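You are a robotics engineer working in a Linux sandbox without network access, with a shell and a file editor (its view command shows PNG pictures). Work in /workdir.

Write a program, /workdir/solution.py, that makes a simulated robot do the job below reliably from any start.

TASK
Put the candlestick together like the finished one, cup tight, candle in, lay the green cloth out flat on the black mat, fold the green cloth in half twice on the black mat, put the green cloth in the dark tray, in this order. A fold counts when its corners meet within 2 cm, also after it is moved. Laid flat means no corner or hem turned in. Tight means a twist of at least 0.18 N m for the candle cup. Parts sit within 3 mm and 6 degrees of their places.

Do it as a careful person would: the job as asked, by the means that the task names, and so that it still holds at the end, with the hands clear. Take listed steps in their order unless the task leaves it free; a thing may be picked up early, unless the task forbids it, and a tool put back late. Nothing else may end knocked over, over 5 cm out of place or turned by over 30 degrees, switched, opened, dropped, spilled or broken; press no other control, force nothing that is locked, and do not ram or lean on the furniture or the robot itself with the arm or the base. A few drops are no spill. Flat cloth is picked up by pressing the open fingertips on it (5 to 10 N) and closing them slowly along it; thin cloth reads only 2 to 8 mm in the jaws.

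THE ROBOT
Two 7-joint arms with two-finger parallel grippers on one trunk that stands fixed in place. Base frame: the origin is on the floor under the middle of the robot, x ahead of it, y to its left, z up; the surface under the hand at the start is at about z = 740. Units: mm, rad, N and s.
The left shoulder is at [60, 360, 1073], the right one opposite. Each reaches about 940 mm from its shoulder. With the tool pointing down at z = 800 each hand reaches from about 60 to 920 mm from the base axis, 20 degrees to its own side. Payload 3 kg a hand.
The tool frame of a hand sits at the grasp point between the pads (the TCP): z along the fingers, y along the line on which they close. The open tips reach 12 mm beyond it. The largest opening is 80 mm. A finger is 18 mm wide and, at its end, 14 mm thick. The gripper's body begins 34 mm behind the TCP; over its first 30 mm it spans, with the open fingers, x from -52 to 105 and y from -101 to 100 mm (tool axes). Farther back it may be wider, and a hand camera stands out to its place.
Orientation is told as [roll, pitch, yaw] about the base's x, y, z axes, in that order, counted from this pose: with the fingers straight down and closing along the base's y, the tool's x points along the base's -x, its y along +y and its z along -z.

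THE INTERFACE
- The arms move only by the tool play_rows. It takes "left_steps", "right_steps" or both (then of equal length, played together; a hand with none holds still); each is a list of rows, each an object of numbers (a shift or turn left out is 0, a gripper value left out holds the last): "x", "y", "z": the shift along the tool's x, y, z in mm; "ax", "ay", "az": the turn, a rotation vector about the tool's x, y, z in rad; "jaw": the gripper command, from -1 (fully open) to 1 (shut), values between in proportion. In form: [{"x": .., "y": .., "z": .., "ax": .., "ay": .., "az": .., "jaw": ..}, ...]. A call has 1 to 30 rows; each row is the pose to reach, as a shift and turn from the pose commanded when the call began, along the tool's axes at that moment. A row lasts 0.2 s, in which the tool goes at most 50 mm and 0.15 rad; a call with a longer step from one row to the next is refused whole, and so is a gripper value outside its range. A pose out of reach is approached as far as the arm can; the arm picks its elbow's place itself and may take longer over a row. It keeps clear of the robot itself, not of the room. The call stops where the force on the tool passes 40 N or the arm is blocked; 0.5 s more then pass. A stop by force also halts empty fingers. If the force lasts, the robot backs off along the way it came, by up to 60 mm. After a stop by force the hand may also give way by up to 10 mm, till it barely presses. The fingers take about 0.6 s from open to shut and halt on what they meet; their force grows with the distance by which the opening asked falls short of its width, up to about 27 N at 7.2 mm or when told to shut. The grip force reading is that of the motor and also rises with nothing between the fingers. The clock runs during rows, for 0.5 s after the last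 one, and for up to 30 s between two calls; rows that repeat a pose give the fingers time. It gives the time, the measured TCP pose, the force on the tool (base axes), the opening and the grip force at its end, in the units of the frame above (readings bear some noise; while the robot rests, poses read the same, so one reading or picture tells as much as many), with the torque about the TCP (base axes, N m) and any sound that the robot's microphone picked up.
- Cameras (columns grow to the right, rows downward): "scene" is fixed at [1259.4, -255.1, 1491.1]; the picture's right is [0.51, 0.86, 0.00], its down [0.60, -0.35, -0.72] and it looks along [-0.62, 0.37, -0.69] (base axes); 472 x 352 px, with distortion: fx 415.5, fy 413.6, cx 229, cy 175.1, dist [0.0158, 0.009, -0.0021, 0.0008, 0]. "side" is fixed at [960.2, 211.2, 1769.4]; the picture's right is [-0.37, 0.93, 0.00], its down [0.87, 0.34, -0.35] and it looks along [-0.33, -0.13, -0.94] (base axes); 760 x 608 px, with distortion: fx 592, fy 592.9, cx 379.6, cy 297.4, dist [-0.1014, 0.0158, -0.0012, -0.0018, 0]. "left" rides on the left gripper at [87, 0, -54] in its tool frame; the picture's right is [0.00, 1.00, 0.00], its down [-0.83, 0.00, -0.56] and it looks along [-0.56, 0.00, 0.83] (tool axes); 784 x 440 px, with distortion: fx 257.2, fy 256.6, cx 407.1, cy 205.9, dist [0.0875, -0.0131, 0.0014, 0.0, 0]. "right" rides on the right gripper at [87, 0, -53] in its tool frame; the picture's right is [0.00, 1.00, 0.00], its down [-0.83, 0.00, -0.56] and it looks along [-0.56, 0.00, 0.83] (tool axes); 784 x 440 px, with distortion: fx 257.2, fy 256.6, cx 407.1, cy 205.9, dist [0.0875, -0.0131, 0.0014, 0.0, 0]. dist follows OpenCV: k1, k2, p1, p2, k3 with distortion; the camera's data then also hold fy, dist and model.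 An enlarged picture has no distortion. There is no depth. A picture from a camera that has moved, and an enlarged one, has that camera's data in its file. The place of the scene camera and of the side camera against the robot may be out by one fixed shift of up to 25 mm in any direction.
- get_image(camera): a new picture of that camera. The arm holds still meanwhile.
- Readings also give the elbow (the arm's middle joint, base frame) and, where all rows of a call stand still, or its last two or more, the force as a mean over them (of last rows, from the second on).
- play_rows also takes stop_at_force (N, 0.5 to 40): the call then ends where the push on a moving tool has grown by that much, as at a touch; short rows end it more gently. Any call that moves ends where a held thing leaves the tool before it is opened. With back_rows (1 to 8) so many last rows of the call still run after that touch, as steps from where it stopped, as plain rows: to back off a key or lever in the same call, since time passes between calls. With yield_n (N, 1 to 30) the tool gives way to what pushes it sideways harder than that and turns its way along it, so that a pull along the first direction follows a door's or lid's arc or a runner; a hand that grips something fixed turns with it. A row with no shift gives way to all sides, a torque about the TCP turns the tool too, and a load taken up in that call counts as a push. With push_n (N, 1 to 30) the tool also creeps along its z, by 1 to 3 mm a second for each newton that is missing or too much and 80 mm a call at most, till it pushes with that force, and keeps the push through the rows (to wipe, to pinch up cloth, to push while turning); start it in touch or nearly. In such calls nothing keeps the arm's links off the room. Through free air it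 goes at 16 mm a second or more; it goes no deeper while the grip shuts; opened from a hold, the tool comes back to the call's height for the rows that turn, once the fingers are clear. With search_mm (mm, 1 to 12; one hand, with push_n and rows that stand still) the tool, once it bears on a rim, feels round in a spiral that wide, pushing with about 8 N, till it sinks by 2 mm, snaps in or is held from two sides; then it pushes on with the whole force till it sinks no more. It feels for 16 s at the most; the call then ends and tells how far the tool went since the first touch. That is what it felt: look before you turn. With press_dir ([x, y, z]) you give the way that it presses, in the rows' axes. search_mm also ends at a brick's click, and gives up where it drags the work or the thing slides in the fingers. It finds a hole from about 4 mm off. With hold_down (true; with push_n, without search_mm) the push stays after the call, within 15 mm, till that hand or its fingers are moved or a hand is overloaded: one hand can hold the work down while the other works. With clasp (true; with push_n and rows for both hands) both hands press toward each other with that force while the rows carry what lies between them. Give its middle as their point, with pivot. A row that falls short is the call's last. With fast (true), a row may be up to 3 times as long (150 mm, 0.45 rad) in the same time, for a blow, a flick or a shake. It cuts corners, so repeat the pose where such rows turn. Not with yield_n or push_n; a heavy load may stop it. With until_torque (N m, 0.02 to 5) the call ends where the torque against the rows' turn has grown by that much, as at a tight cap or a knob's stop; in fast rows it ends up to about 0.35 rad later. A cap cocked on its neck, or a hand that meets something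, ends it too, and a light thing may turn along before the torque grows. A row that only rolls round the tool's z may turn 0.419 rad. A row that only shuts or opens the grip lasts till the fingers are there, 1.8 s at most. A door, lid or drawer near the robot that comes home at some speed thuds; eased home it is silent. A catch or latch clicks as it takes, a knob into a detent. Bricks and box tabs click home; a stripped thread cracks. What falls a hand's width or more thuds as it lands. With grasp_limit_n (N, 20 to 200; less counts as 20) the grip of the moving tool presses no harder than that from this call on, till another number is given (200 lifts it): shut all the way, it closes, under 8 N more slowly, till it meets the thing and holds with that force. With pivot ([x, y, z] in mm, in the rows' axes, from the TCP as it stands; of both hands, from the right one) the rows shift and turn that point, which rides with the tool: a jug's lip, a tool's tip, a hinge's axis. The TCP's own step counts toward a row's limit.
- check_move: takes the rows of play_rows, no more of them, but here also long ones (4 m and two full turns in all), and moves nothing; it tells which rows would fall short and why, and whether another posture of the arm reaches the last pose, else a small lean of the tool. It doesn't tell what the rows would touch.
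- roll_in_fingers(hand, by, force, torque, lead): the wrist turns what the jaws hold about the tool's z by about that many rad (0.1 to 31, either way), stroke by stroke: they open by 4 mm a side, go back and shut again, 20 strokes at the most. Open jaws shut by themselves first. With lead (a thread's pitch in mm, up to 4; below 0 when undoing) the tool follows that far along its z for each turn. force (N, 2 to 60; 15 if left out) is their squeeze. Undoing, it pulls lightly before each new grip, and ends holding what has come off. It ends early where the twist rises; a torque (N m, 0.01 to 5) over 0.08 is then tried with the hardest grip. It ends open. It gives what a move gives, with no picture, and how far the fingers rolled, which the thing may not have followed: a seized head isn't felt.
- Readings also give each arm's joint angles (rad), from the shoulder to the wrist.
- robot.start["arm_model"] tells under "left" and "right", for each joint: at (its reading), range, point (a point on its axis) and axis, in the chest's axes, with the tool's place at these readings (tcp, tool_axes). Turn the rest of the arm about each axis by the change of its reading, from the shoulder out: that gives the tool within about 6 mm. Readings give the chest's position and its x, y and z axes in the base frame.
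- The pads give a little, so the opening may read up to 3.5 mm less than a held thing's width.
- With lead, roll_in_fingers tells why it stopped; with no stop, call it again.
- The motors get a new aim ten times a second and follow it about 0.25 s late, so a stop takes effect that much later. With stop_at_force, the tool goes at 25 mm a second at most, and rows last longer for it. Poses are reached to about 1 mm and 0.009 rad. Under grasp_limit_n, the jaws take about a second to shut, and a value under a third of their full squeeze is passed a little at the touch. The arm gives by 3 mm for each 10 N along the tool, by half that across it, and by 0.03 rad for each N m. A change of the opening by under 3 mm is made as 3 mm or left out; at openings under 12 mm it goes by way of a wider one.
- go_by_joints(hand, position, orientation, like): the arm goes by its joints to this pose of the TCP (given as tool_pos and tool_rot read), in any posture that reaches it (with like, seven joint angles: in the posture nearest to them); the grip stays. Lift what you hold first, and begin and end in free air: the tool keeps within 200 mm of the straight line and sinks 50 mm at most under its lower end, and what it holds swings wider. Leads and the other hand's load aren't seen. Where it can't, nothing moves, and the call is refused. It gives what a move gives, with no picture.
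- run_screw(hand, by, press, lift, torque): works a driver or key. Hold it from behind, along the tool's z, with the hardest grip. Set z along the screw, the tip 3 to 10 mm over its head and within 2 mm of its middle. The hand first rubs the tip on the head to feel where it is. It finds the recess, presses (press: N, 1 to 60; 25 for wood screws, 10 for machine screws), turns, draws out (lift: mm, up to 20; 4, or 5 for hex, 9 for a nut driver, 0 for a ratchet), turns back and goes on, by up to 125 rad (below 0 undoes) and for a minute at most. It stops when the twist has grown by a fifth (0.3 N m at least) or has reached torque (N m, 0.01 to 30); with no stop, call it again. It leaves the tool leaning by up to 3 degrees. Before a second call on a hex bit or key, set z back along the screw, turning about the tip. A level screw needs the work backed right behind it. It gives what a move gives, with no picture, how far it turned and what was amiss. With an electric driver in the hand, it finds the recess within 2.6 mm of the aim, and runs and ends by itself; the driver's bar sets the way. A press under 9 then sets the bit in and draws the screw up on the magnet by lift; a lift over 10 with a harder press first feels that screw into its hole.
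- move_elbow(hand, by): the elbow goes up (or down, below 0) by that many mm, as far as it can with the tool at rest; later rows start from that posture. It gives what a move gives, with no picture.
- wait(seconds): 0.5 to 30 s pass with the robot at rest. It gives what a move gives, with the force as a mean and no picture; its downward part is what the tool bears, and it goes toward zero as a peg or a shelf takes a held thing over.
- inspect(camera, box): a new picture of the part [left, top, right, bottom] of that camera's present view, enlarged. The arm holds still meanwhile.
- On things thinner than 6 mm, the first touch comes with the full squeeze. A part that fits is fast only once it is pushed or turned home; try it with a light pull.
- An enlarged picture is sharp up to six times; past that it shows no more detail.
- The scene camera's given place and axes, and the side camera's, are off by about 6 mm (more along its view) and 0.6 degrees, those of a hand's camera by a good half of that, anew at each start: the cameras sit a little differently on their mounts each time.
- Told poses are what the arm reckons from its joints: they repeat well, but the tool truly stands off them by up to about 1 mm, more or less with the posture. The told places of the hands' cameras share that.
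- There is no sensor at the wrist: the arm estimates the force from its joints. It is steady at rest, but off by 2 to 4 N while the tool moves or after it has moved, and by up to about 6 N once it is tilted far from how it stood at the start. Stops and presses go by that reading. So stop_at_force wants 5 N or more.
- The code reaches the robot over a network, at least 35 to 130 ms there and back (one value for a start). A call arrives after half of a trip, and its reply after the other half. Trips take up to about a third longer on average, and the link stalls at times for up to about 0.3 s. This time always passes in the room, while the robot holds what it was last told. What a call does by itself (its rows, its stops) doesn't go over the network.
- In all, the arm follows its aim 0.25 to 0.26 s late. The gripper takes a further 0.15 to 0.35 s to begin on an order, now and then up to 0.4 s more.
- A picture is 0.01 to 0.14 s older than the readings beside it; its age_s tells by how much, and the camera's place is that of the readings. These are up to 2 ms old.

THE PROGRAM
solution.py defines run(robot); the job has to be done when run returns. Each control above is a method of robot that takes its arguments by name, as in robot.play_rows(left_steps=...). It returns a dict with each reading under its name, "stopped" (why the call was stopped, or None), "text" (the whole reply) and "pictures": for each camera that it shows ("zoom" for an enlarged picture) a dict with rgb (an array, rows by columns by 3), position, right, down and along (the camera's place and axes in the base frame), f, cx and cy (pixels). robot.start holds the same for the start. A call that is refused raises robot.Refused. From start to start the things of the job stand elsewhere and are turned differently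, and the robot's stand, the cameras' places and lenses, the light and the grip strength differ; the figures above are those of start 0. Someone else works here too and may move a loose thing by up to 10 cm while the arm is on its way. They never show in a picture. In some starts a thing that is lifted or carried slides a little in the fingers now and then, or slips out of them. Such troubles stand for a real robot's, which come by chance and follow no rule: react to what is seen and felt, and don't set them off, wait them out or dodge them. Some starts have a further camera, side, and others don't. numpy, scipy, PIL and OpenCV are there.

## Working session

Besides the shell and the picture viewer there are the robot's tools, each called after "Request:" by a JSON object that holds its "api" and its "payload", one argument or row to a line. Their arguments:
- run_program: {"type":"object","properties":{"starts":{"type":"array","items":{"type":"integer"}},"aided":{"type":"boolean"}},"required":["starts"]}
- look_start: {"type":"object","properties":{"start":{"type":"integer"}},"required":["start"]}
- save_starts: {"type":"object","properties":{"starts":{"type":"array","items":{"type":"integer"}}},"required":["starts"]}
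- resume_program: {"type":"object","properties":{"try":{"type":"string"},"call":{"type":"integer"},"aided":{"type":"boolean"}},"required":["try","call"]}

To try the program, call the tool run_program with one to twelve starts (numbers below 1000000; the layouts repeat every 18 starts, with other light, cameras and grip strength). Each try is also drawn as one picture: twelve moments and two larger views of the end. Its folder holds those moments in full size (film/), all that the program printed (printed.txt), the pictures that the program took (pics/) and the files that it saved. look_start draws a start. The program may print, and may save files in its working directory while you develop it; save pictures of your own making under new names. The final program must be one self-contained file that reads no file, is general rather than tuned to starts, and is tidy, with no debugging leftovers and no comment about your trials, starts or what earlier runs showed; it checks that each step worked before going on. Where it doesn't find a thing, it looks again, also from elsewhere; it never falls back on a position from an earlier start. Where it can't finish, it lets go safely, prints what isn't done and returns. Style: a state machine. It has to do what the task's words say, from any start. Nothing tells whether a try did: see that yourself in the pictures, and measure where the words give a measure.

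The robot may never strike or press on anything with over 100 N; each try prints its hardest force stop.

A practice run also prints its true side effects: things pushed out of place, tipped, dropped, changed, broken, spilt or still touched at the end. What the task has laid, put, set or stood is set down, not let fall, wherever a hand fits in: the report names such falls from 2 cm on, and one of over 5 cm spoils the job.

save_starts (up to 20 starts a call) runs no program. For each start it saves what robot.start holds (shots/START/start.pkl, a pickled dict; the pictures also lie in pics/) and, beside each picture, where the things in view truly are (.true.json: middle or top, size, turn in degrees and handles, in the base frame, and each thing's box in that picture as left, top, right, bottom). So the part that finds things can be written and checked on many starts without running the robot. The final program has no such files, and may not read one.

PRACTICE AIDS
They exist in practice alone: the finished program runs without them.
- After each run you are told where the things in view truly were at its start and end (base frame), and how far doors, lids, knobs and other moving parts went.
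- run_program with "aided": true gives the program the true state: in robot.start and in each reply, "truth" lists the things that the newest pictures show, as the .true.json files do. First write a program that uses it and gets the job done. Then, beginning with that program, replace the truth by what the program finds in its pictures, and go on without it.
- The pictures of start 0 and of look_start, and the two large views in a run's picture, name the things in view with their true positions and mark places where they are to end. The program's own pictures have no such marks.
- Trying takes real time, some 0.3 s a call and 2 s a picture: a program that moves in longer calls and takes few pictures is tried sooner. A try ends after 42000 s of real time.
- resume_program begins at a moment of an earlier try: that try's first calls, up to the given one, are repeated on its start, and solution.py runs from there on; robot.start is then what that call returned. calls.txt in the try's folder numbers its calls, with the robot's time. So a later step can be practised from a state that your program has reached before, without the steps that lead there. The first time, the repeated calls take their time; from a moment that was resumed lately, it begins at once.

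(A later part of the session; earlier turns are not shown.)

View /workdir/view/a.png

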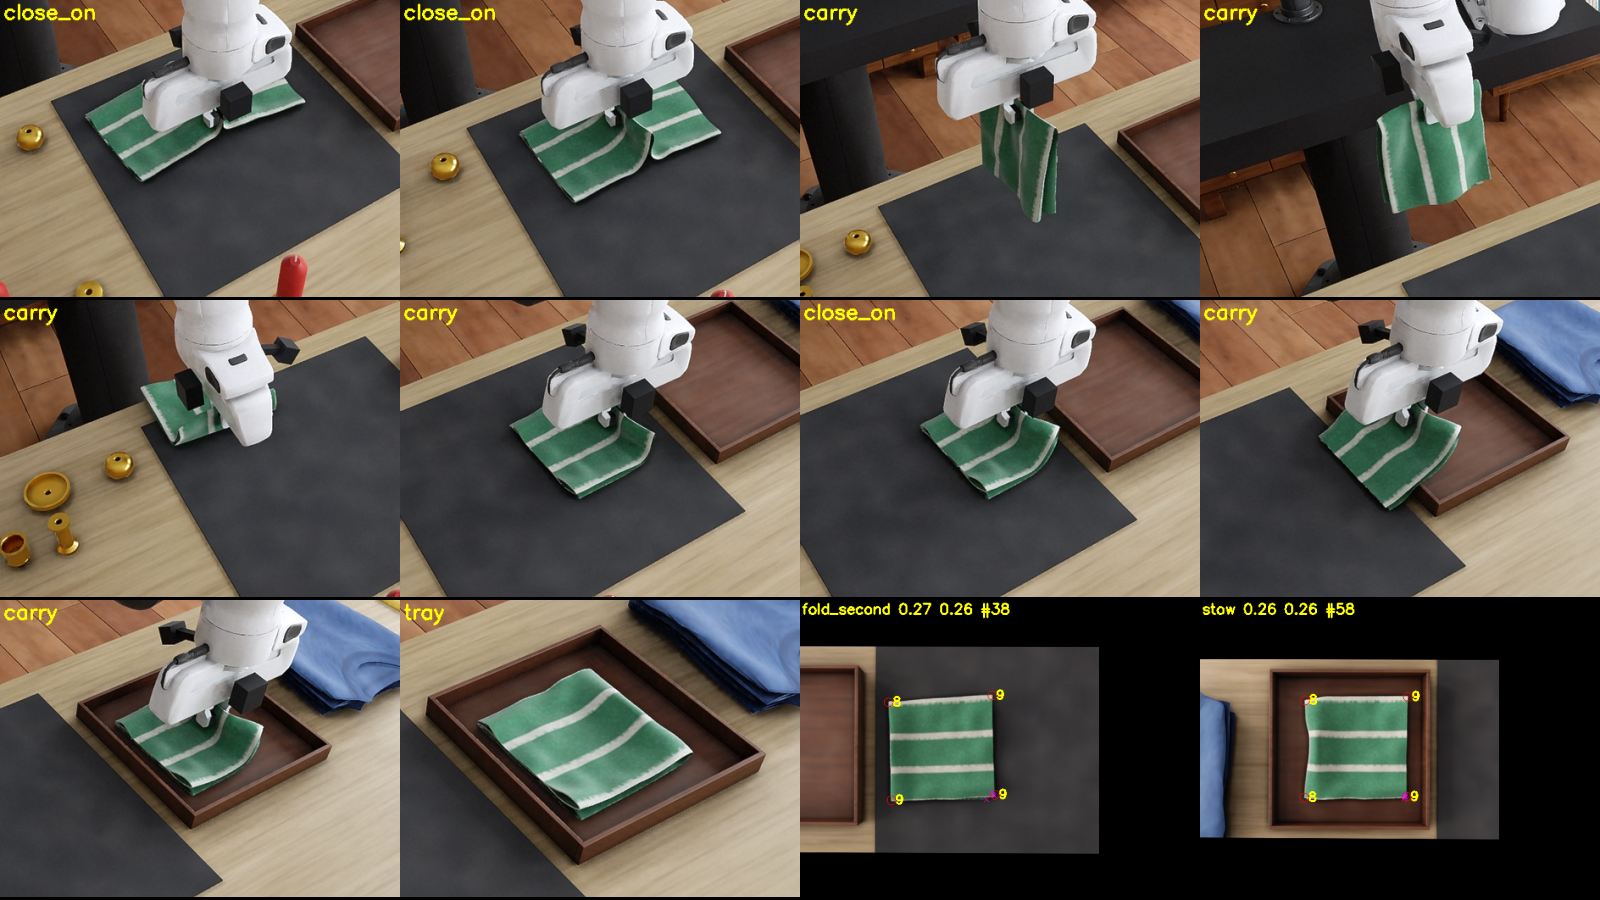

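```bash
cd /workdir
grep -n -B4 -A1 -m3 SETBACK runs/016_start3/log.txt | cut -c1-420; echo; grep -n 'force' runs/016_start3/log.txt | grep -v stop_at_force | cut -c1-330 | head -5; echo; grep -n -B9 -m1 'SETBACK' runs/016_start5/log.txt | cut -c1-260; echo;  grep -n -B12 SETBACK runs/016_start1/log.txt | grep -E 'push_n|SETBACK' | cut -c1-300 | head -14
python - <<'E'
import cv2,numpy as np
f=[('1',7),('1',8),('1',10),('1',11),('1',14),('3',3),('3',4),('5',8),('5',9),('8',13)]
ims=[cv2.resize(cv2.imread(f'/workdir/runs/016_start{s}/top_{n:02d}.png'),(320,320)) for s,n in f]
cv2.imwrite('/workdir/view/a.png',np.vstack([np.hstack(ims[:5]),np.hstack(ims[5:])]))
E
```

```text
96-span 255
97-  #74 play_rows {} t=147.4 rt=827 |l n6 [500.2, 306.2, 1071.8] [0.0, 0.002, -1.375] F[2.4, -1.2, -0.9] T[-0.06, 0.26, 0.09] w9.5 g36.3 |r n6 [501.0, 48.9, 1070.9] [0.002, 0.0, 2.216] F[-0.2, 2.1, -0.6] T[0.1, 0.1, -0.04] w3.7 g7.4
98-  #75 play_rows {} t=152.0 rt=888 |l n19 [835.8, 305.8, 770.0] [-0.002, 0.004, -1.375] F[-1.0, 0.3, 1.9] T[-0.11, -0.1, 0.03] w9.5 g36.6 |r n19 [834.6, 49.5, 767.9] [-0.621, 0.098, 2.19] F[0.0, 0.4, -0.9] T[-0.02, -0.2, -0.01] w3.7 g7.8 >> stops so far: 1, the hardest at 40 N / stopped in row 19 (right hand): the force on the tool passed its limit at 40 N (the readings are from after the stop); the commanded pose 
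99-  #76 play_rows {} t=153.0 rt=899 |l n1 [837.7, 305.1, 768.3] [-0.002, 0.004, -1.374] F[-0.2, 0.6, -0.9] T[-0.01, 0.01, 0.1] w9.5 g36.7 |r n1 [836.0, 50.1, 769.7] [-0.65, 0.102, 2.187] F[-1.2, -0.9, -1.5] T[0.19, -0.26, 0.01] w3.7 g7.3 >> stops so far: 2, the hardest at 40 N / stopped in row 1 (right hand): the force on the tool passed its limit at 40 N (the readings are from after the stop); the commanded pose is
100:SETBACK the hands were stopped while they carried the cloth
101-  #77 play_rows {} t=154.2 rt=915 |l n2 [837.8, 305.0, 769.2] [-0.004, 0.004, -1.375] F[0.5, 0.0, -1.4] T[0.01, 0.08, 0.12] w9.5 g36.2 |r n2 [835.9, 50.3, 793.2] [-0.66, 0.101, 2.187] F[0.1, 0.1, 0.3] T[-0.04, -0.36, -0.18] w3.7 g7.0 >> stops so far: 2, the hardest at 40 N

98:  #75 play_rows {} t=152.0 rt=888 |l n19 [835.8, 305.8, 770.0] [-0.002, 0.004, -1.375] F[-1.0, 0.3, 1.9] T[-0.11, -0.1, 0.03] w9.5 g36.6 |r n19 [834.6, 49.5, 767.9] [-0.621, 0.098, 2.19] F[0.0, 0.4, -0.9] T[-0.02, -0.2, -0.01] w3.7 g7.8 >> stops so far: 1, the hardest at 40 N / stopped in row 19 (right hand): the force on the
99:  #76 play_rows {} t=153.0 rt=899 |l n1 [837.7, 305.1, 768.3] [-0.002, 0.004, -1.374] F[-0.2, 0.6, -0.9] T[-0.01, 0.01, 0.1] w9.5 g36.7 |r n1 [836.0, 50.1, 769.7] [-0.65, 0.102, 2.187] F[-1.2, -0.9, -1.5] T[0.19, -0.26, 0.01] w3.7 g7.3 >> stops so far: 2, the hardest at 40 N / stopped in row 1 (right hand): the force on the t
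369:  #269 play_rows {} t=576.3 rt=3645 |l n20 [835.6, 300.8, 769.6] [0.0, 0.0, -0.448] F[-1.1, 0.6, 0.6] T[-0.08, -0.17, -0.02] w3.4 g10.7 |r n20 [836.7, 52.1, 769.2] [-0.616, -0.257, 1.717] F[-0.6, -0.5, 0.4] T[0.22, -0.24, -0.02] w2.7 g7.3 >> stops so far: 3, the hardest at 40 N / stopped in row 20 (right hand): the force on 

194-  #144 play_rows {} t=299.0 rt=1683 |l n1 [756.5, 417.6, 766.5] [-0.005, -0.002, -3.14] F[1.3, 0.7, 2.2] T[0.01, 0.01, 0.18] w3.6 g35.9
195-  #145 play_rows {} t=300.1 rt=1695 |l n1 [756.2, 417.8, 765.5] [-0.005, -0.002, -3.14] F[1.4, 1.5, 1.9] T[-0.09, 0.01, 0.17] w23.8 g0.0
196-  #146 play_rows {} t=302.1 rt=1711 |l n7 [756.0, 451.6, 814.5] [0.002, 0.003, -3.14] F[1.0, -0.5, 0.1] T[0.11, -0.08, 0.11] w23.8 g0.1
197-  #147 play_rows {} t=304.1 rt=1716 |l n7 [756.6, 452.2, 1060.9] [0.003, 0.003, -3.14] F[2.3, 0.8, 0.1] T[-0.05, 0.16, 0.05] w23.8 g0.0
198-> look left 260.0
199-  #148 play_rows {} t=305.4 rt=1719 |l n3 [682.2, 402.2, 1056.6] [0.002, 0.401, 3.14] F[2.1, 1.6, 0.8] T[-0.08, 0.27, 0.08] w79.6 g0.1
200-  #149 inspect {'camera': 'left', 'box': [240, 42, 574, 229]} t=305.4 rt=1720
201-stow area 0.27 truth [[676.0, 339.0, 755.0], [692.0, 320.0, 752.0], [695.0, 314.0, 748.0], [694.0, 346.0, 748.0]] 0.27
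202-RECT 8 149 [756. 394.] [162. 160.] 0.0 0.903 top 774.0
203:SETBACK no part of the cloth can be pinched

204-  #152 play_rows {'push_n': 7.0, 'grasp_limit_n': 200.0} t=320.7 rt=1777 |l n7 [588.8, 214.2, 755.9] [-0.004, -0.005, -0.018] F[-2.0, -2.5, 6.6] T[-0.22, -0.15, 0.22] w2.8 g8.6 |r n7 [595.2, -55.6, 755.8] [-0.003, 0.002, 1.595] F[-0.2, 1.4, 6.7] T[-0.12, -0.1, -0.04] w0.3 g1.5
211:SETBACK the fingers closed on nothing
249-  #184 play_rows {'push_n': 9.0, 'grasp_limit_n': 200.0} t=387.8 rt=2127 |l n7 [697.5, 124.9, 759.1] [-0.005, -0.004, -2.969] F[-1.8, 2.1, 9.0] T[0.05, -0.02, 0.03] w0.0 g12.2
256:SETBACK the fingers closed on nothing
268-  #197 play_rows {'push_n': 9.0, 'grasp_limit_n': 200.0} t=406.0 rt=2220 |l n7 [702.3, 125.7, 758.9] [-0.005, 0.005, -2.969] F[-2.3, 2.4, 7.6] T[-0.05, -0.07, 0.07] w0.0 g32.6
275:SETBACK the fingers closed on nothing
287-  #210 play_rows {'push_n': 9.0, 'grasp_limit_n': 200.0} t=423.4 rt=2323 |l n7 [704.3, 126.2, 759.0] [0.002, 0.002, -2.948] F[-1.7, 1.0, 8.3] T[0.05, -0.15, 0.22] w0.0 g31.4
294:SETBACK the fingers closed on nothing
306-  #223 play_rows {'push_n': 9.0, 'grasp_limit_n': 200.0} t=441.9 rt=2430 |l n7 [702.5, 122.8, 759.3] [-0.005, -0.002, -2.881] F[-2.4, 2.4, 8.7] T[-0.23, -0.14, 0.13] w0.0 g32.1
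313:SETBACK the fingers closed on nothing
325-  #236 play_rows {'push_n': 9.0, 'grasp_limit_n': 200.0} t=459.7 rt=2525 |l n7 [705.1, 121.0, 759.0] [-0.002, 0.005, -2.885] F[-1.3, 1.6, 9.4] T[0.11, 0.06, 0.11] w0.0 g29.1
332:SETBACK the fingers closed on nothing
344-  #249 play_rows {'push_n': 9.0, 'grasp_limit_n': 200.0} t=476.9 rt=2614 |l n7 [705.9, 120.8, 759.2] [-0.003, 0.002, -2.873] F[-3.5, 0.8, 9.3] T[-0.04, -0.32, 0.13] w0.0 g32.9
351:SETBACK the fingers closed on nothing
```

View /workdir/view/a.png

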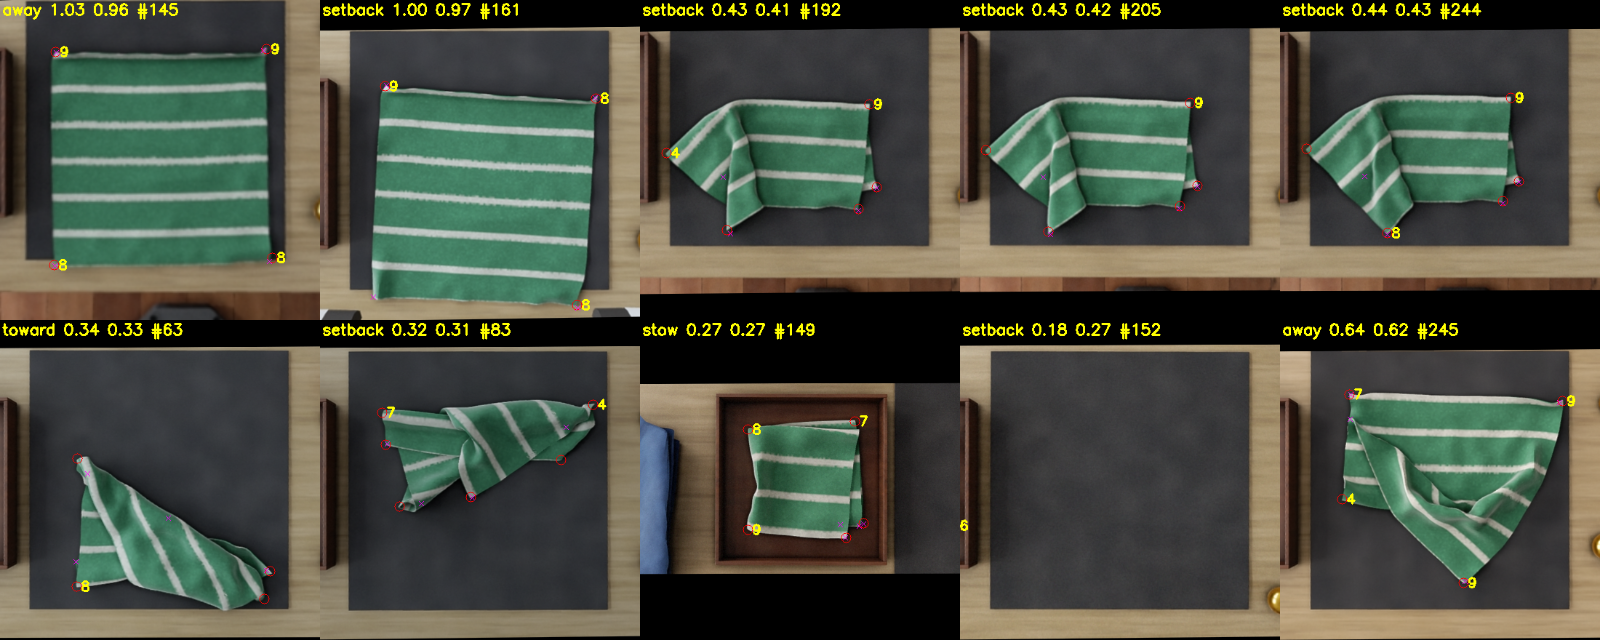

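```bash
cd /workdir; cat src/60_candlestick.py
```

```text
# ---------------------------------------------------------------------------------------------------------------
# The candlestick
# ---------------------------------------------------------------------------------------------------------------

@dataclass
class Grasp:
    pose: Pose
    opening: float
    width: float  # that the fingers should find
    righting: np.ndarray = dataclasses.field(default_factory=lambda: np.zeros(2))  # the lean it can take off a part
    merit: float = 0.0
    room: float = 0.0


class CandlestickWork:
    """Stands the foot clear of the mat and builds on it, all with the right hand."""

    SEAT = {BALL: 28.0, STEM: 54.0, COLLAR: 104.0, PAN: 120.0, CUP: 131.0, CANDLE: 146.0}  # over the table
    LOOK = 215.0  # the TCP's height over the table when it locates a part
    PALM = 31.0  # the rod may reach this far into the hand
    THREAD = 24.0  # the cup turns this far before it begins to get tight
    PRESS = 20.0  # on the cup: it lets the foot stand a twist of 0.3 N m before it turns along
    TWIST = 0.21

    def __init__(self, bench):
        self.bench, self.arms = bench, bench.arms
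        self.stances = {}  # of the foot and the loose parts
        self.stack = []  # what is on the foot
        self.held = None
        self.load = np.zeros((0, 3))  # the held part's rings, in the tool frame
        self.width = 0.0
        self.screwed = 0.0

    @property
    def hand(self):
        return self.arms.aim["right"]

    def holds(self):
        return abs(self.arms.width("right") - self.width) < 3.0

    def check_hold(self):
        if self.held and not self.holds():
            raise Setback("the " + self.held.name + " slipped out of the fingers")

    def move(self, *poses, **options):
        stopped = self.arms.move("right", *poses, **options)
        self.check_hold()
        if stopped:
            raise Setback("the right hand was stopped")

    # Where the parts are -----------------------------------------------------------------------------------------

    def shape(self, part):
        """The foot's outline takes in the brass that is on it."""
        steps = list(part.profile)
        for upper in [upper for upper in self.stack if part is FOOT and upper.colour is brass]:
            raised = [(self.SEAT[upper] + height, radius) for height, radius in upper.profile]
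            steps += [step for step in raised if step[0] >= steps[-1][0] and step != steps[-1]]
        return dataclasses.replace(part, profile=tuple(steps))

    def note(self, part, place, lean=(0.0, 0.0)):
        """Keep a part's stance, and the room that it takes up."""
        stance = self.stances[part] = Stance(self.shape(part), self.bench.spot(place), lean)
        if stance.tilt:
            top = stance.points[..., 2].max() - self.bench.table_z
            heights = np.linspace(0.2, 0.8, math.ceil(part.height / 15.0)) * part.height
            self.bench.standing[part.name] = [(stance.on_axis(height)[:2], part.radius + 2.0, top) for height in heights]
            return
        profile = stance.part.profile
        cylinders = [(max(low[1], high[1]), high[0]) for low, high in zip(profile, profile[1:])]
        if part is FOOT:
            cylinders += [(ROD_RADIUS, ROD_TOP)] + [(CANDLE.radius, self.SEAT[CANDLE] + WICK_TOP)] * (CANDLE in self.stack)
        if part is CANDLE:
            cylinders.append((2.0, WICK_TOP))
        self.bench.standing[part.name] = [(stance.place, radius, top) for radius, top in cylinders
                                          if not any(wider >= radius and taller > top for wider, taller in cylinders)]

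    def forget(self, part):
        self.stances.pop(part, None)
        self.bench.standing.pop(part.name, None)

    def find(self):
        """Look for the foot and the loose parts, also from other places if need be."""
        wanted = {self.shape(part): part for part in PARTS if part not in self.stack}
        for shift in ((0.0, 0.0), (0.0, 130.0), (-30.0, -60.0)):
            found = find_parts(self.bench.look_beside_mat(shift), list(wanted), self.bench.table_z)
            for shape, stance in found.items():
                self.note(wanted[shape], stance.place, stance.lean)
            if len(found) == len(wanted):
                return
        raise Setback("not to be seen: " + ", ".join(shape.name for shape in wanted if shape not in found))

    def sight(self, part, reach, any_way_up=False):
        """Locate a part in an enlarged picture from where the hand is.  Tells how far off it was."""
        stance = self.stances[part]
        view = self.arms.zoom("right", stance.points.reshape(-1, 1, 3) + (reach + 5.0) * SQUARE)
        fit, seen = (locate_any_way_up([view], stance.part, stance.spot, reach) if any_way_up
                     else locate([view], stance, reach))
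        if fit < 0.45:
            raise Setback("the " + part.name + " is not where it was")
        self.note(part, seen.place, seen.lean)
        return norm(seen.place - stance.place)

    def sight_from_above(self, part, pose):
        for _ in range(3):
            before = self.stances[part].place
            self.travel(pose)
            if self.sight(part, 14.0, True) < 5.0:
                return
            pose = pose.moved(at(self.stances[part].place - before, 0.0))
        raise Setback("the " + part.name + " does not stay in its place")

    def true_up_camera(self):
        """Seen from opposite sides the foot must be in one place: that tells the camera's error at this range."""
        views = []
        here = Pose(self.stances[FOOT].spot + self.LOOK * UP, self.hand.yaw)
        turned = [here.turned(turn) for turn in (-math.pi, math.pi, -2.5, 2.5)]
        for pose in (here, max(turned, key=lambda pose: yaw_allowed("right", pose))):
            self.sight_from_above(FOOT, pose)
            views.append((self.stances[FOOT].place, self.arms.pose("right").axes))
        (first, first_axes), (second, second_axes) = views
        error = np.linalg.solve((first_axes - second_axes)[:2, :2], first - second)
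        if norm(error) < 3.0:
            shift = at(second_axes[:2, :2] @ error, 0.0)
            self.arms.camera_error["right"][:3] -= self.arms.lens("right").told_axes.T @ shift
            self.note(FOOT, second - shift[:2])

    # Choosing a grasp --------------------------------------------------------------------------------------------

    def leaning_poses(self, point, ahead, tilts, opening):
        """Poses that lean one way and close level on a point, raised a little if the table demands it."""
        ground = self.bench.spot(point)[2]
        highest = max(point[2], ground + 10.0) + 7.5
        low = heading("right", point) + YAW_RANGE["right"][0]
        for flip, tilt in itertools.product((0.0, math.pi), tilts):
            pose = Pose(point, low + (ahead + flip - low) % (2 * math.pi), tilt * way(ahead))
            pose = pose.at_height(max(point[2], self.bench.resting(pose, opening, ground, 1.2).point[2]))
            if pose.point[2] < highest and yaw_allowed("right", pose) and reach_left("right", pose) >= 0.0:
                yield pose

    def standing_grasps(self, stance):
        """From straight above if the arm reaches that far, else leaning outward as little as may be."""
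        part, out = stance.part, heading("right", stance.place)
        point = stance.on_axis(part.grip)
        poses = [Pose(point, out + turn) for turn in np.arange(*YAW_RANGE["right"], 0.17)]
        if reach_left("right", poses[0]) < 6.0:
            poses = [pose.moved(at(-4.0 * pose.lean, 0.0)) for turn in (0.0, -0.2, 0.2, -0.45, 0.45)
                     for pose in self.leaning_poses(point, out + turn, np.arange(0.1, 0.82, 0.05), 40.0)]
        return [Grasp(pose, part.width + spare, part.width, merit=0.2 * spare + 6.0 * min(pose.axes[2, 0], 0.0)
                      - (0.5 * norm(pose.lean) or 0.8 * abs(pose.yaw - self.hand.yaw)))
                for pose in poses for spare in (20.0, 12.0)]

    def fallen_grasps(self, stance):
        """Best across the axis and leaning toward the bottom, for then the hand can right the part by leaning back."""
        part, bottom = stance.part, angle_of(stance.lean)
        height, width = part.waist
        if stance.tilt > 3.0:
            ways = [(angle, height, width, 0.0, True) for angle in np.arange(0.0, 6.2, 0.39)]
        else:
            ways = [(bottom + back + skew, height, width, skew, not skew and (part.reversible or not back))
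                    for back in (0.0, math.pi) for skew in (0.0, -0.4, 0.4, -0.75, 0.75)]
            ways += [(bottom + side, part.height / 2, part.height, 0.2, False)
                     for side in (-ON_SIDE, ON_SIDE) if part.height < 60.0]
        grasps = []
        for ahead, height, width, skew, rights in ways:
            opening = min(width + 16.0 + 0.6 * part.height * abs(skew), 80.0)
            tilts = (0.0, 0.2, 0.4, 0.6, 0.8) + (0.44, 0.47, 0.5, 0.53, 0.56, 0.7, 0.85) * rights
            for pose in self.leaning_poses(stance.on_axis(height), ahead, tilts, opening):
                turn = self.righting(stance, pose, way(ahead), opening) if rights else 0.0
                merit = 9.0 * turn - 6.0 * abs(skew) - max(norm(pose.lean), turn - norm(pose.lean))
                grasps.append(Grasp(pose, opening, width, turn * way(ahead), merit))
        return grasps

    def righting(self, stance, pose, ahead, opening):
        """How much of a quarter turn the hand can give a part and still set it down; nought if too little."""
        load = (stance.points - pose.point) @ pose.axes
        for turn in np.arange(min(stance.tilt, ON_SIDE), ON_SIDE - stance.part.slack - 0.01, -0.04):
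            after = Pose(np.zeros(3), pose.yaw, pose.lean - turn * ahead)
            if self.bench.resting(after, opening, after.place(load)[..., 2].min(), 1.0).point[2] <= 0.0:
                return turn
        return 0.0

    def grasps(self, stance, ignore=()):
        """The grasps of a part, best first: with room all round."""
        grasps = self.fallen_grasps(stance) if stance.tilt else self.standing_grasps(stance)
        for grasp in grasps:
            grasp.room = self.bench.room_for("right", grasp.pose, grasp.opening, (stance.part.name, *ignore))
            grasp.merit += (min(grasp.room, 14.0) - 30.0 * (grasp.room < 4.0)
                            + 0.3 * min(reach_left("right", grasp.pose), 10.0))
        if not grasps:
            raise Setback("the " + stance.part.name + " is out of reach")
        return sorted(grasps, key=lambda grasp: -grasp.merit)

    # Moving the parts --------------------------------------------------------------------------------------------

    def travel(self, goal, opening=None):
        """Up, across and down to a pose, no higher than is needed to keep the hand and its load clear of things."""
        bench, start = self.bench, self.hand
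        width = max(self.arms.width("right"), opening or 0.0)
        load = self.load.reshape(-1, 3)[::2]
        count = math.ceil(max(norm((goal.point - start.point)[:2]) / 25.0, start.angle_to(goal) / 0.25)) + 1
        level = max(start.point[2], goal.point[2])
        for z in [*np.arange(level, bench.table_z + bench.CRUISE, 25.0), max(level, bench.table_z + bench.CRUISE)]:
            across = [start.blend(goal, share).at_height(z) for share in np.linspace(0.0, 1.0, count + 1)]
            swept = (np.r_[hand_points(pose, width), forearm_points("right", pose), pose.place(load)] for pose in across)
            if all(bench.room(points) >= 12.0 and points[:, 2].min() > bench.table_z + 10.0 for points in swept):
                break
        step = 32.0 if self.held else 40.0
        path = [drawn_in("right", pose.at_height(z), 0.0) for pose in (start, goal)] + [goal]
        if abs(goal.yaw - start.yaw) > 0.6 and norm(path[1].point - path[0].point) < 8.0:
            self.move(path.pop(0), step=step, width=opening)
            self.arms.roll("right", goal.yaw - self.hand.yaw)
        moves = [pose for before, pose in zip([self.hand] + path, path)
                 if norm(pose.point - before.point) + pose.angle_to(before) > 1e-3]
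        if moves:
            self.move(*moves, step=step, width=opening)

    def choose_grasp(self, part):
        for grasp in self.grasps(self.stances[part])[:12]:
            above = grasp.pose.moved(UP * 60.0)
            if grasp.room >= 2.0 and (not self.stances[part].tilt or self.arms.can_follow({"right": [above, grasp.pose]})):
                return grasp
        raise Setback("there is no room to grasp the " + part.name)

    def look_pose(self, part, grasp):
        """From where the camera sees a part well, on the way to a grasp."""
        pose, table_z = grasp.pose, self.bench.table_z
        upright = Pose(at(pose.point, table_z + self.LOOK), pose.yaw)
        if reach_left("right", upright) > 6.0:
            return upright
        return pose.at_height(table_z + self.bench.CRUISE).moved(at(-250.0 * pose.lean, 0.0))

    def pick(self, part):
        """Look at the part from above and once more from close by, then take it."""
        arms = self.arms
        before, grasp = self.stances[part], self.choose_grasp(part)
        arms.jaws(grasp.opening, "right")
        self.sight_from_above(part, self.look_pose(part, grasp))
        stance = self.stances[part]
        if stance.tilt or before.tilt or norm(stance.place - before.place) > 3.0:
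            grasp = self.choose_grasp(part)
        else:
            grasp.pose = grasp.pose.moved(stance.spot - before.spot)
        top = stance.points[..., 2].max() if stance.tilt else stance.spot[2] + {FOOT: ROD_TOP, CANDLE: WICK_TOP}.get(part, part.height)
        self.travel(grasp.pose.at_height(self.hand.point[2]), grasp.opening)
        self.move(grasp.pose.at_height(top + TIP + 12.0))
        if self.sight(part, 8.0) > 4.5:
            raise Setback("the " + part.name + " was moved")
        arms.move("right", grasp.pose, step=5.0, stop_at_force=9.0)
        if self.hand.point[2] > grasp.pose.point[2] + 2.5:
            raise Setback("the fingers came down on something")
        if not grasp.pose.lean.any() and not stance.tilt:
            arms.centre("right", np.zeros(3), stance.place)
        arms.jaws(0.0, "right", grasp_limit_n=200.0)
        self.width = arms.width("right")
        if not -4.0 < self.width - grasp.width < (18.0 if stance.tilt else 4.0):
            self.let_go(grasp.opening)
            raise Setback("the fingers missed the " + part.name)
        pose = arms.pose("right")
        gripped = stance.on_axis(part.waist[0] if stance.tilt else part.grip)
        self.held, self.load = part, (stance.points - pose.point) @ pose.axes
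        self.load[..., 1] -= pose.axes[:, 1] @ (gripped - pose.point)
        self.forget(part)
        self.move(self.hand.moved(UP * 12.0), step=12.0)
        return grasp

    def over(self, place, height, pose=None):
        """The pose, turned like a given one or the present one, that has the held part at a height over a place."""
        low, high = heading("right", place) + np.array(YAW_RANGE["right"])
        pose = pose or self.hand.swung(np.clip(self.hand.yaw, low - 0.05, high + 0.05) - self.hand.yaw)
        points = self.load @ pose.axes.T
        return pose.to(self.bench.spot(place) + height * UP - at(points.mean((0, 1)), points[..., 2].min()))

    def let_go(self, opening):
        self.arms.jaws(opening, "right")
        self.held, self.load = None, np.zeros((0, 3))
        self.arms.move("right", self.hand.moved(UP * 30.0), step=15.0)
        self.move(self.hand.at_height(max(self.hand.point[2] + 20.0, self.bench.table_z + self.LOOK)))

    def lean_of_load(self, pose):
        """The held part's lean, were the hand in this pose."""
        bottom = unit(pose.axes @ (self.load[0] - self.load[-1]).mean(0))
        bottom *= -1.0 if self.held.reversible and bottom[2] > 0.7 else 1.0
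        tilt = math.acos(np.clip(-bottom[2], -1.0, 1.0))
        nearest = min((0.0, *self.held.falls), key=lambda rest: abs(rest - tilt) - 0.2 * (rest == 0.0))
        return nearest * way(angle_of(bottom))

    def ways_down(self, turned, fallen, suits, wish, enough):
        """Places for the held part and poses of the hand that fit there, best first."""
        bench, part = self.bench, self.held
        radius = max(part.radius, part.height / 2) + 15.0 if fallen else part.radius
        swings = [turned.swung(angle) for angle in sorted(np.arange(-4.8, 4.9, 0.4), key=abs)] if fallen else [None]
        tried = np.zeros((0, 2))
        for place in bench.free_places(radius, wish, enough):
            near = 480.0 < norm(place - SHOULDER["right"][:2]) < 775.0
            if not near or np.any(np.linalg.norm(tried - place, axis=1) < 18.0) or not suits(place):
                continue
            tried = np.r_[tried, [place]]
            for pose in (self.over(place, 0.0, swing) for swing in swings):
                outward = pose.lean @ way(heading("right", place)) >= 0.5 * norm(pose.lean) - 0.3
                if (outward and (yaw_allowed("right", pose) or not fallen) and reach_left("right", pose) >= 5.0
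                        and bench.room_for("right", pose, min(self.width + 18.0, 80.0)) >= 10.0):
                    yield place, pose

    def set_down(self, righting=(0.0, 0.0), suits=lambda place: True, wish=None, enough=45.0):
        """Put the held part down where it can be grasped well, having turned it toward upright as told."""
        part, arms = self.held, self.arms
        shoulder = SHOULDER["right"][:2]
        turned = Pose(self.hand.point, self.hand.yaw, self.hand.lean - righting)
        fallen = bool(norm(righting) or self.lean_of_load(turned).any())
        if wish is None:
            wish = shoulder + (640.0 if fallen else 700.0) * unit(self.hand.point[:2] - shoulder)

        def will_do(place, pose):
            stance = Stance(part, self.bench.spot(place), self.lean_of_load(pose))
            grasp = self.grasps(stance)[0]
            return (grasp.room >= 10.0 and (not stance.tilt or grasp.righting.any())
                    and (not fallen or arms.can_follow({"right": [pose.moved(UP * 60.0), pose]})))

        options = list(itertools.islice(self.ways_down(turned, fallen, suits, wish, enough), 60))
        if not options:
            raise Setback("there is no free place for the " + part.name)
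        place, pose = next((option for option in options if will_do(*option)), options[0])
        self.travel(self.over(place, 14.0, pose))
        arms.move("right", self.over(place, 4.0), step=5.0, stop_at_force=9.0)
        arms.move("right", self.over(place, -1.5), step=1.5, stop_at_force=6.0)
        self.note(part, arms.pose("right").place(self.load).mean((0, 1)), self.lean_of_load(self.hand))
        self.let_go(min(self.width + 18.0, 80.0))
        if fallen:
            self.find()

    def clear_way(self, part):
        """Move aside a part that leaves no room to grasp this one."""
        stance = self.stances[part]
        if self.grasps(stance)[0].room >= 4.0:
            return
        for other in [other for other in self.stances if other not in (part, FOOT)]:
            grasp = self.grasps(stance, (other.name,))[0]
            if grasp.room >= 4.0:
                taken = KDTree(hand_points(grasp.pose, grasp.opening)[:, :2])
                self.set_down(self.pick(other).righting, lambda place: taken.query(place)[0] > other.radius + 30.0)
                return

    def take(self, part):
        """Get a part upright into the upright hand, fetching it nearer and righting it first if need be."""
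        for _ in range(6):
            self.clear_way(part)
            grasp = self.pick(part)
            if not grasp.pose.lean.any() and not self.lean_of_load(self.hand).any():
                return
            self.set_down(grasp.righting)
        raise Setback("the " + part.name + " could not be taken upright")

    def put_back(self):
        """After a setback: what the hand still holds is put on the table."""
        if self.held and self.holds():
            self.bench.rise("right")
            self.set_down()
        self.held, self.load = None, np.zeros((0, 3))
        self.arms.jaws(min(self.arms.width("right") + 16.0, 80.0), "right")
        self.bench.rise("right")

    # Building ----------------------------------------------------------------------------------------------------

    def stand_foot(self):
        """Carry the foot to where the finished candlestick is not in the way of the work on the mat."""
        bench = self.bench

        def suits(place):
            return (bench.mat.outside(place) > 230.0 and place[1] < bench.mat.centre[1]
                    and all(bench.room_for("right", Pose(at(place, bench.table_z + 140.0), yaw), 50.0, (FOOT.name,)) >= 15.0
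                            for yaw in np.arange(0.0, 6.2, 0.7)))

        self.take(FOOT)
        self.set_down(suits=suits, wish=bench.mat.centre + [-150.0, -480.0], enough=20.0)
        self.true_up_camera()

    def bottom(self):
        """How high the held part's bottom is over the foot's."""
        return self.arms.pose("right").place(self.load[0].mean(0))[2] - self.stances[FOOT].spot[2]

    def lower(self, entry, end, deep):
        """Lower the held part onto the rod or into the cup, feeling for the way in where it stays on the rim."""
        arms = self.arms
        self.sight_from_above(FOOT, self.over(self.stances[FOOT].place, max(self.LOOK - self.held.grip, entry + 20.0)))
        place = self.stances[FOOT].place
        self.move(self.over(place, entry + 10.0), step=30.0)
        arms.centre("right", self.load[0].mean(0), place)
        if self.sight(FOOT, 6.0) > 3.5:
            raise Setback("the foot was moved")
        self.note(FOOT, place)
        for feeling in ({}, {}, {"search_mm": 5.0}, {"search_mm": 5.0}):
            arms.move("right", self.hand.moved(UP * (end - self.bottom())), step=4.0, stop_at_force=7.0)
            self.check_hold()
            if self.bottom() < deep:
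                return
            arms.play({"right": [self.hand] * 2}, push_n=7.0, **feeling)
        raise Setback("the " + self.held.name + " did not go in")

    def finish(self, part):
        self.stack.append(part)
        self.note(FOOT, self.stances[FOOT].place)
        self.let_go(min(part.width + 18.0, 80.0))

    def thread(self, part):
        """Slide a part down the rod as far as the hand can follow it."""
        self.take(part)
        end = max(self.SEAT[part] - 2.0, ROD_TOP - self.PALM - part.grip)
        self.lower(ROD_TOP, end, min(end + 12.0, ROD_TOP - 11.0))
        self.finish(part)

    def yaw_range(self):
        return heading("right", self.stances[FOOT].place) + np.array(YAW_RANGE["right"])

    def set_on_cup(self):
        """Set the cup on the rod's thread and give it a first turn."""
        self.take(CUP)
        self.travel(Pose(self.stances[FOOT].spot + self.LOOK * UP, self.yaw_range()[1]))
        self.lower(ROD_TOP, self.SEAT[CUP] - 2.0, ROD_TOP - 3.5)
        self.screwed = 0.0
        self.turn_cup(2 * math.pi, self.PRESS)
        self.finish(CUP)

    def grip_cup(self):
        """Take the cup anew, with the wrist wound back."""
        arms, high = self.arms, self.yaw_range()[1]
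        arms.jaws(CUP.width + 20.0, "right")
        self.sight_from_above(FOOT, Pose(self.stances[FOOT].spot + self.LOOK * UP, high))
        self.move(Pose(self.stances[FOOT].spot + (self.SEAT[CUP] + CUP.grip + 2.0) * UP, high), step=15.0)
        arms.centre("right", np.zeros(3), self.stances[FOOT].place)
        arms.jaws(0.0, "right")
        if abs(arms.width("right") - CUP.width) > 4.0:
            raise Setback("the fingers missed the cup")

    def turn_cup(self, angle, press):
        """Turn the cup under pressure, no farther than the wrist goes."""
        arms, before = self.arms, self.hand.yaw
        if arms.force("right")[2] < press - 6.0:
            arms.play({"right": [self.hand] * 4}, push_n=press)
        arms.roll("right", max(-angle, self.yaw_range()[0] - before), 0.3, push_n=press)
        self.screwed += before - self.hand.yaw

    def twist_cup(self):
        """Turn the cup on in small steps under pressure.  Tells whether the twist shows it to be tight."""
        lowest = self.stances[FOOT].spot[2] + self.SEAT[CUP] + CUP.grip - 8.0
        twists = []
        while self.hand.yaw > self.yaw_range()[0] + 0.2 and self.hand.point[2] > lowest:
            self.turn_cup(0.2, self.PRESS)
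            twists.append(self.arms.twist("right"))
            if len(twists) >= 5 and np.mean(twists[-5:]) > self.TWIST:
                return True
        return len(twists) >= 3 and np.mean(twists[-3:]) > self.TWIST

    def tighten_cup(self):
        for _ in range(12):
            self.grip_cup()
            if self.screwed < self.THREAD - 0.5:
                self.turn_cup(self.THREAD - self.screwed, 6.0)
                tight = False
            else:
                tight = self.twist_cup()
            self.let_go(CUP.width + 20.0)
            if tight:
                return
        raise Setback("the cup does not get tight")

    def put_in_candle(self):
        self.take(CANDLE)
        self.lower(self.SEAT[CUP] + CUP.height, self.SEAT[CANDLE] - 2.0, self.SEAT[CANDLE] + 10.0)
        self.arms.play({"right": [self.hand] * 6}, push_n=15.0)
        self.finish(CANDLE)

    def candle_is_in(self):
        """Whether the candle is seen standing on the foot's axis, as deep as the cup lets it."""
        self.sight_from_above(FOOT, Pose(self.stances[FOOT].spot + self.bench.CRUISE * UP, self.hand.yaw))
        hidden = self.SEAT[CUP] + CUP.height - self.SEAT[CANDLE]
        showing = dataclasses.replace(CANDLE, profile=tuple((max(height - hidden, 0.0), radius)
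                                                            for height, radius in CANDLE.profile))
        seated = Stance(showing, self.stances[FOOT].spot + (self.SEAT[CANDLE] + hidden) * UP)
        fit, seen = locate([self.arms.zoom("right", seated.points.reshape(-1, 1, 3) + 12.0 * SQUARE)], seated, 8.0)
        return fit > 0.4 and norm(seen.place - seated.place) < 4.5
```

```bash
cd /workdir; sed -n 1,110p src/40_parts.py; grep -n '^def ' src/40_parts.py; cat dev/stick1.py tools/dry_stick.py
```

```text
# ---------------------------------------------------------------------------------------------------------------
# Seeing the candlestick's parts
# ---------------------------------------------------------------------------------------------------------------

def ramp(values, low, high):
    return np.clip((values - low) / (high - low), 0.0, 1.0)


def brass(view):
    """From 0 to 1: yellower than the table, or a highlight."""
    green_share, blue_share, brightness = view.tint
    return np.maximum(ramp(blue_share, 0.86, 0.6), ramp(green_share, 1.04, 1.09) * ramp(brightness, 1.3, 1.55))


def wax(view):
    green_share, blue_share, _ = view.tint
    return ramp(green_share, 0.8, 0.45) * ramp(blue_share, 0.65, 0.82)


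@functools.lru_cache(maxsize=40)
def blurred(colour, view, pixels):
    return cv2.GaussianBlur(colour(view), (0, 0), pixels)


@dataclass(frozen=True)
class Part:
    """A turned part."""
    name: str
    profile: tuple  # (height, radius) from the bottom up
    grip: float  # the TCP's height over the part's bottom
    width: float  # between the fingers
    falls: tuple = ()  # the tilts at which it may come to rest after a fall
    waist: tuple = ()  # the grip and the width when it has fallen
    slack: float = 0.0  # set down so much short of a quarter turn, it still rocks upright
    colour: object = brass

    @property
    def height(self):
        return self.profile[-1][0]

    @property
    def radius(self):
        return max(radius for _, radius in self.profile)

    @property
    def reversible(self):
        return self.profile[0][1] == self.profile[-1][1]


ON_SIDE, UPSIDE_DOWN = math.pi / 2, math.pi
FOOT = Part("foot", ((0, 46), (5, 46), (12, 36), (24, 12), (28, 12)), 122.0, 6.0)
BALL = Part("ball", ((0, 9), (3, 13.5), (8, 17), (13, 18), (18, 17), (23, 13.5), (26, 9)), 17.0, 35.0,
            (ON_SIDE - 0.15,), (16.0, 35.0), 0.4)
STEM = Part("stem", ((0, 12), (4, 12), (8, 8), (42, 8), (46, 12), (50, 12)), 47.0, 23.5,
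            (ON_SIDE,), (28.0, 16.0), 0.16)
COLLAR = Part("collar", ((0, 9), (3, 14.5), (13, 14.5), (16, 9)), 15.0, 28.5, (ON_SIDE,), (14.0, 28.5), 0.5)
PAN = Part("drip pan", ((0, 10.5), (5, 14), (10.5, 27), (17, 27)), 16.0, 52.5, (UPSIDE_DOWN,), (11.5, 52.5), 0.16)
CUP = Part("cup", ((0, 8), (3, 8), (11.5, 14), (29, 13.2), (36.3, 15.5)), 28.0, 29.0,
           (ON_SIDE - 0.06, UPSIDE_DOWN), (23.0, 28.0), 0.22)
CANDLE = Part("candle", ((0, 10.5), (90, 10.5), (94, 5)), 80.0, 21.0, (ON_SIDE,), (68.0, 21.0), 0.04, wax)
PARTS = (FOOT, BALL, STEM, COLLAR, PAN, CUP, CANDLE)
ROD_RADIUS, ROD_TOP, WICK_TOP = 3.0, 141.0, 100.0


def rings(profile, count):
    circle = np.array([way(angle) for angle in np.linspace(0, 2 * math.pi, count, endpoint=False)])
    return np.array([at(radius * circle, float(height)) for height, radius in profile])


class Stance:
    """How a part rests: the spot under its middle, and its lean, a level vector toward which its bottom points."""

    def __init__(self, part, spot, lean=(0.0, 0.0)):
        self.part, self.spot, self.lean = part, np.array(spot, float), np.array(lean, float)
        self.place, self.tilt = self.spot[:2], norm(self.lean)
        self.turn = lean_turn(self.lean)
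        shape = rings(part.profile, 24) @ self.turn.T
        self.base = self.spot - at(self.turn[:2, 2] * part.height / 2, shape[..., 2].min())
        self.points = self.base + shape

    def on_axis(self, height):
        return self.base + height * self.turn[:, 2]

    def swung(self, angle):
        return Stance(self.part, self.spot, self.tilt * way(angle_of(self.lean) + angle))


def silhouette(view, stance):
    """Points on the outline of a part as a camera sees it, counted from its spot, and which way is out at each."""
    profile = stance.part.profile
    points = rings(profile, 72)
    outward = at(rings([(0, 1)], 72)[0], 0.0)
    closed_profile = np.array([(profile[0][0], 0.0), *profile, (profile[-1][0], 0.0)], float)
    rise, spread = np.diff(closed_profile, axis=0).T
    normals = rise[:, None, None] * outward - spread[:, None, None] * UP
    eye = (view.position - stance.base) @ stance.turn
    facing = (normals * (eye - points[[0, *range(len(points))]])).sum(-1)
    round_about = np.cross(UP, outward)
    marks = [(points[i, k], round_about[k], unit(normals[i, k]) + unit(normals[i + 1, k]))
             for i, k in zip(*np.nonzero(facing[:-1] * facing[1:] < 0))
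             if k % max(1, round(25.0 / profile[i][1])) == 0]
    for i, k in zip(*np.nonzero((facing * np.roll(facing, -1, 1))[1:-1] < 0)):
        low, high = points[i, k], points[i + 1, k]
        marks += [(low + share * (high - low), high - low, normals[i + 1, k])
                  for share in np.arange(1.0, norm(high - low), 3.0) / norm(high - low)]
    edge, tangents, hints = map(np.array, zip(*marks))
    out = np.cross(tangents, eye - edge)
    out *= (np.sign((out * hints).sum(1)) / np.linalg.norm(out, axis=1))[:, None]
    edge, out, points = stance.base + edge @ stance.turn.T, out @ stance.turn.T, stance.base + points @ stance.turn.T
    mask = np.zeros(view.rgb.shape[:2], np.uint8)
5:def ramp(values, low, high):
9:def brass(view):
15:def wax(view):
21:def blurred(colour, view, pixels):
65:def rings(profile, count):
88:def silhouette(view, stance):
118:def agreement(view, colour, outline, spots, blur):
131:def locate(views, stance, reach):
147:def best_fit(views, stances, reach):
151:def locate_lying(views, stance, reach):
160:def locate_any_way_up(views, part, spot, reach):
167:def thickest(grid, mask, z):
174:def find_parts(views, parts, table_z):
NAMES={'foot':'candlestick foot','ball':'brass ball','stem':'brass stem','collar':'brass collar','drip pan':'drip pan','cup':'candle cup','candle':'red candle'}
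def watch_stick(spy,w):
    global locate,locate_any_way_up
    def wrapfit(inner):
        def spied(views,*a):
            r=inner(views,*a); w.last=r; return r
        return spied
    locate=wrapfit(locate); locate_any_way_up=wrapfit(locate_any_way_up)
    sight=w.sight
    def s2(part,reach,*a):
        g=w.stances[part].place
        try: return sight(part,reach,*a)
        finally:
            f,st=w.last; b=st.place; t=spy.truth.get(NAMES[part.name],{})
            log('SIGHT',spy.n,part.name,len(w.stack),f'z{w.hand.point[2]:.0f} yaw{w.hand.yaw:.2f} fit {f:.2f} at {b[0]:.2f} {b[1]:.2f} moved {b[0]-g[0]:.2f} {b[1]-g[1]:.2f} lean {st.tilt:.2f} {angle_of(st.lean):.2f} truth',t.get('centre'),t.get('tilt'),t.get('yaw'))
    w.sight=s2
    for n in ('pick','set_down','lower','true_up_camera','find','turn_cup'):
        def g(*a,n=n,f=getattr(w,n),**k):
            log('>',n,getattr(a[0],'name','') if a else ''); r=f(*a,**k)
            log('<',n,f't={spy.clock}',(r.pose.point,round(r.pose.yaw,2),r.pose.lean,r.opening,'room',round(r.room,1),'right',round(norm(r.righting),2),'w',w.width) if n=='pick' else '',
                round(w.bottom(),1) if n=='lower' else '',(r,round(w.screwed,2),round(w.hand.point[2],1)) if n=='turn_cup' else '',
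                ' '.join(f"{p.name}{s.place}"+(f'L{s.tilt:.2f},{angle_of(s.lean):.2f}' if s.tilt else '') for p,s in w.stances.items()) if n=='find' else ''); return r
        setattr(w,n,g)
def begin(spy,b,w):
    for p,st in b.survey().items(): w.note(p,st.place,st.lean)
    log('mat',b.mat,{h:np.r_[e[:3],e[3:]*1000] for h,e in b.arms.camera_error.items()}); log('table',b.table_z,b.tray,'t',spy.clock)
def do(w,steps,most=6):
    fails=0; lost=False
    while steps and fails<most:
        try:
            if lost: w.put_back(); w.find(); lost=False
            steps[0](); steps.pop(0)
        except Setback as e:
            fails+=1; log('SETBACK',e); print('SETBACK',e); lost=True
    return not steps
def all_steps(w): return [w.stand_foot]+[lambda p=p:w.thread(p) for p in (BALL,STEM,COLLAR,PAN)]+[w.set_on_cup,w.tighten_cup,w.put_in_candle]
def side_look(b,w):
    p=w.stances[FOOT].place; b.cruise('right',Pose(at(p+[30,200],1060),-1.45),width=80); b.arms.zoom('right',at(p,740)+rings([(0,60),(260,30)],8)); b.arms.look('right')
exec(open('/workdir/tools/fake3.py').read())
for d in 'lib stick1'.split(): exec(open(f'/workdir/dev/{d}.py').read())
import time
L0=locate,locate_any_way_up
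for k in map(int,sys.argv[1:]):
    if os.path.exists('log.txt'): os.remove('log.txt')
    rng=np.random.default_rng(k); drops={} if k<18 else {p:rng.choice(p.falls) for p in rng.choice(np.array(PARTS[1:],object),2,replace=False)}
    print({p.name:round(t,1) for p,t in drops.items()},end=' ')
    locate,locate_any_way_up=L0; r=Fake3(k%18,drops=drops,seed=k); t=time.process_time()
    spy=Spy(r); b=Bench(spy); w=CandlestickWork(b); watch_stick(spy,w); begin(spy,b,w); ok=do(w,all_steps(w)); os.rename('log.txt',f'log{k}.txt')
    print(k,ok,'sim',round(r.t),'calls',r.n,'cpu',round(time.process_time()-t),'site',r.at[FOOT][:2],[round(b[2]-740) for b in r.at.values()],{a:round(b) for a,b in r.worst.items() if b<12},flush=True)
```

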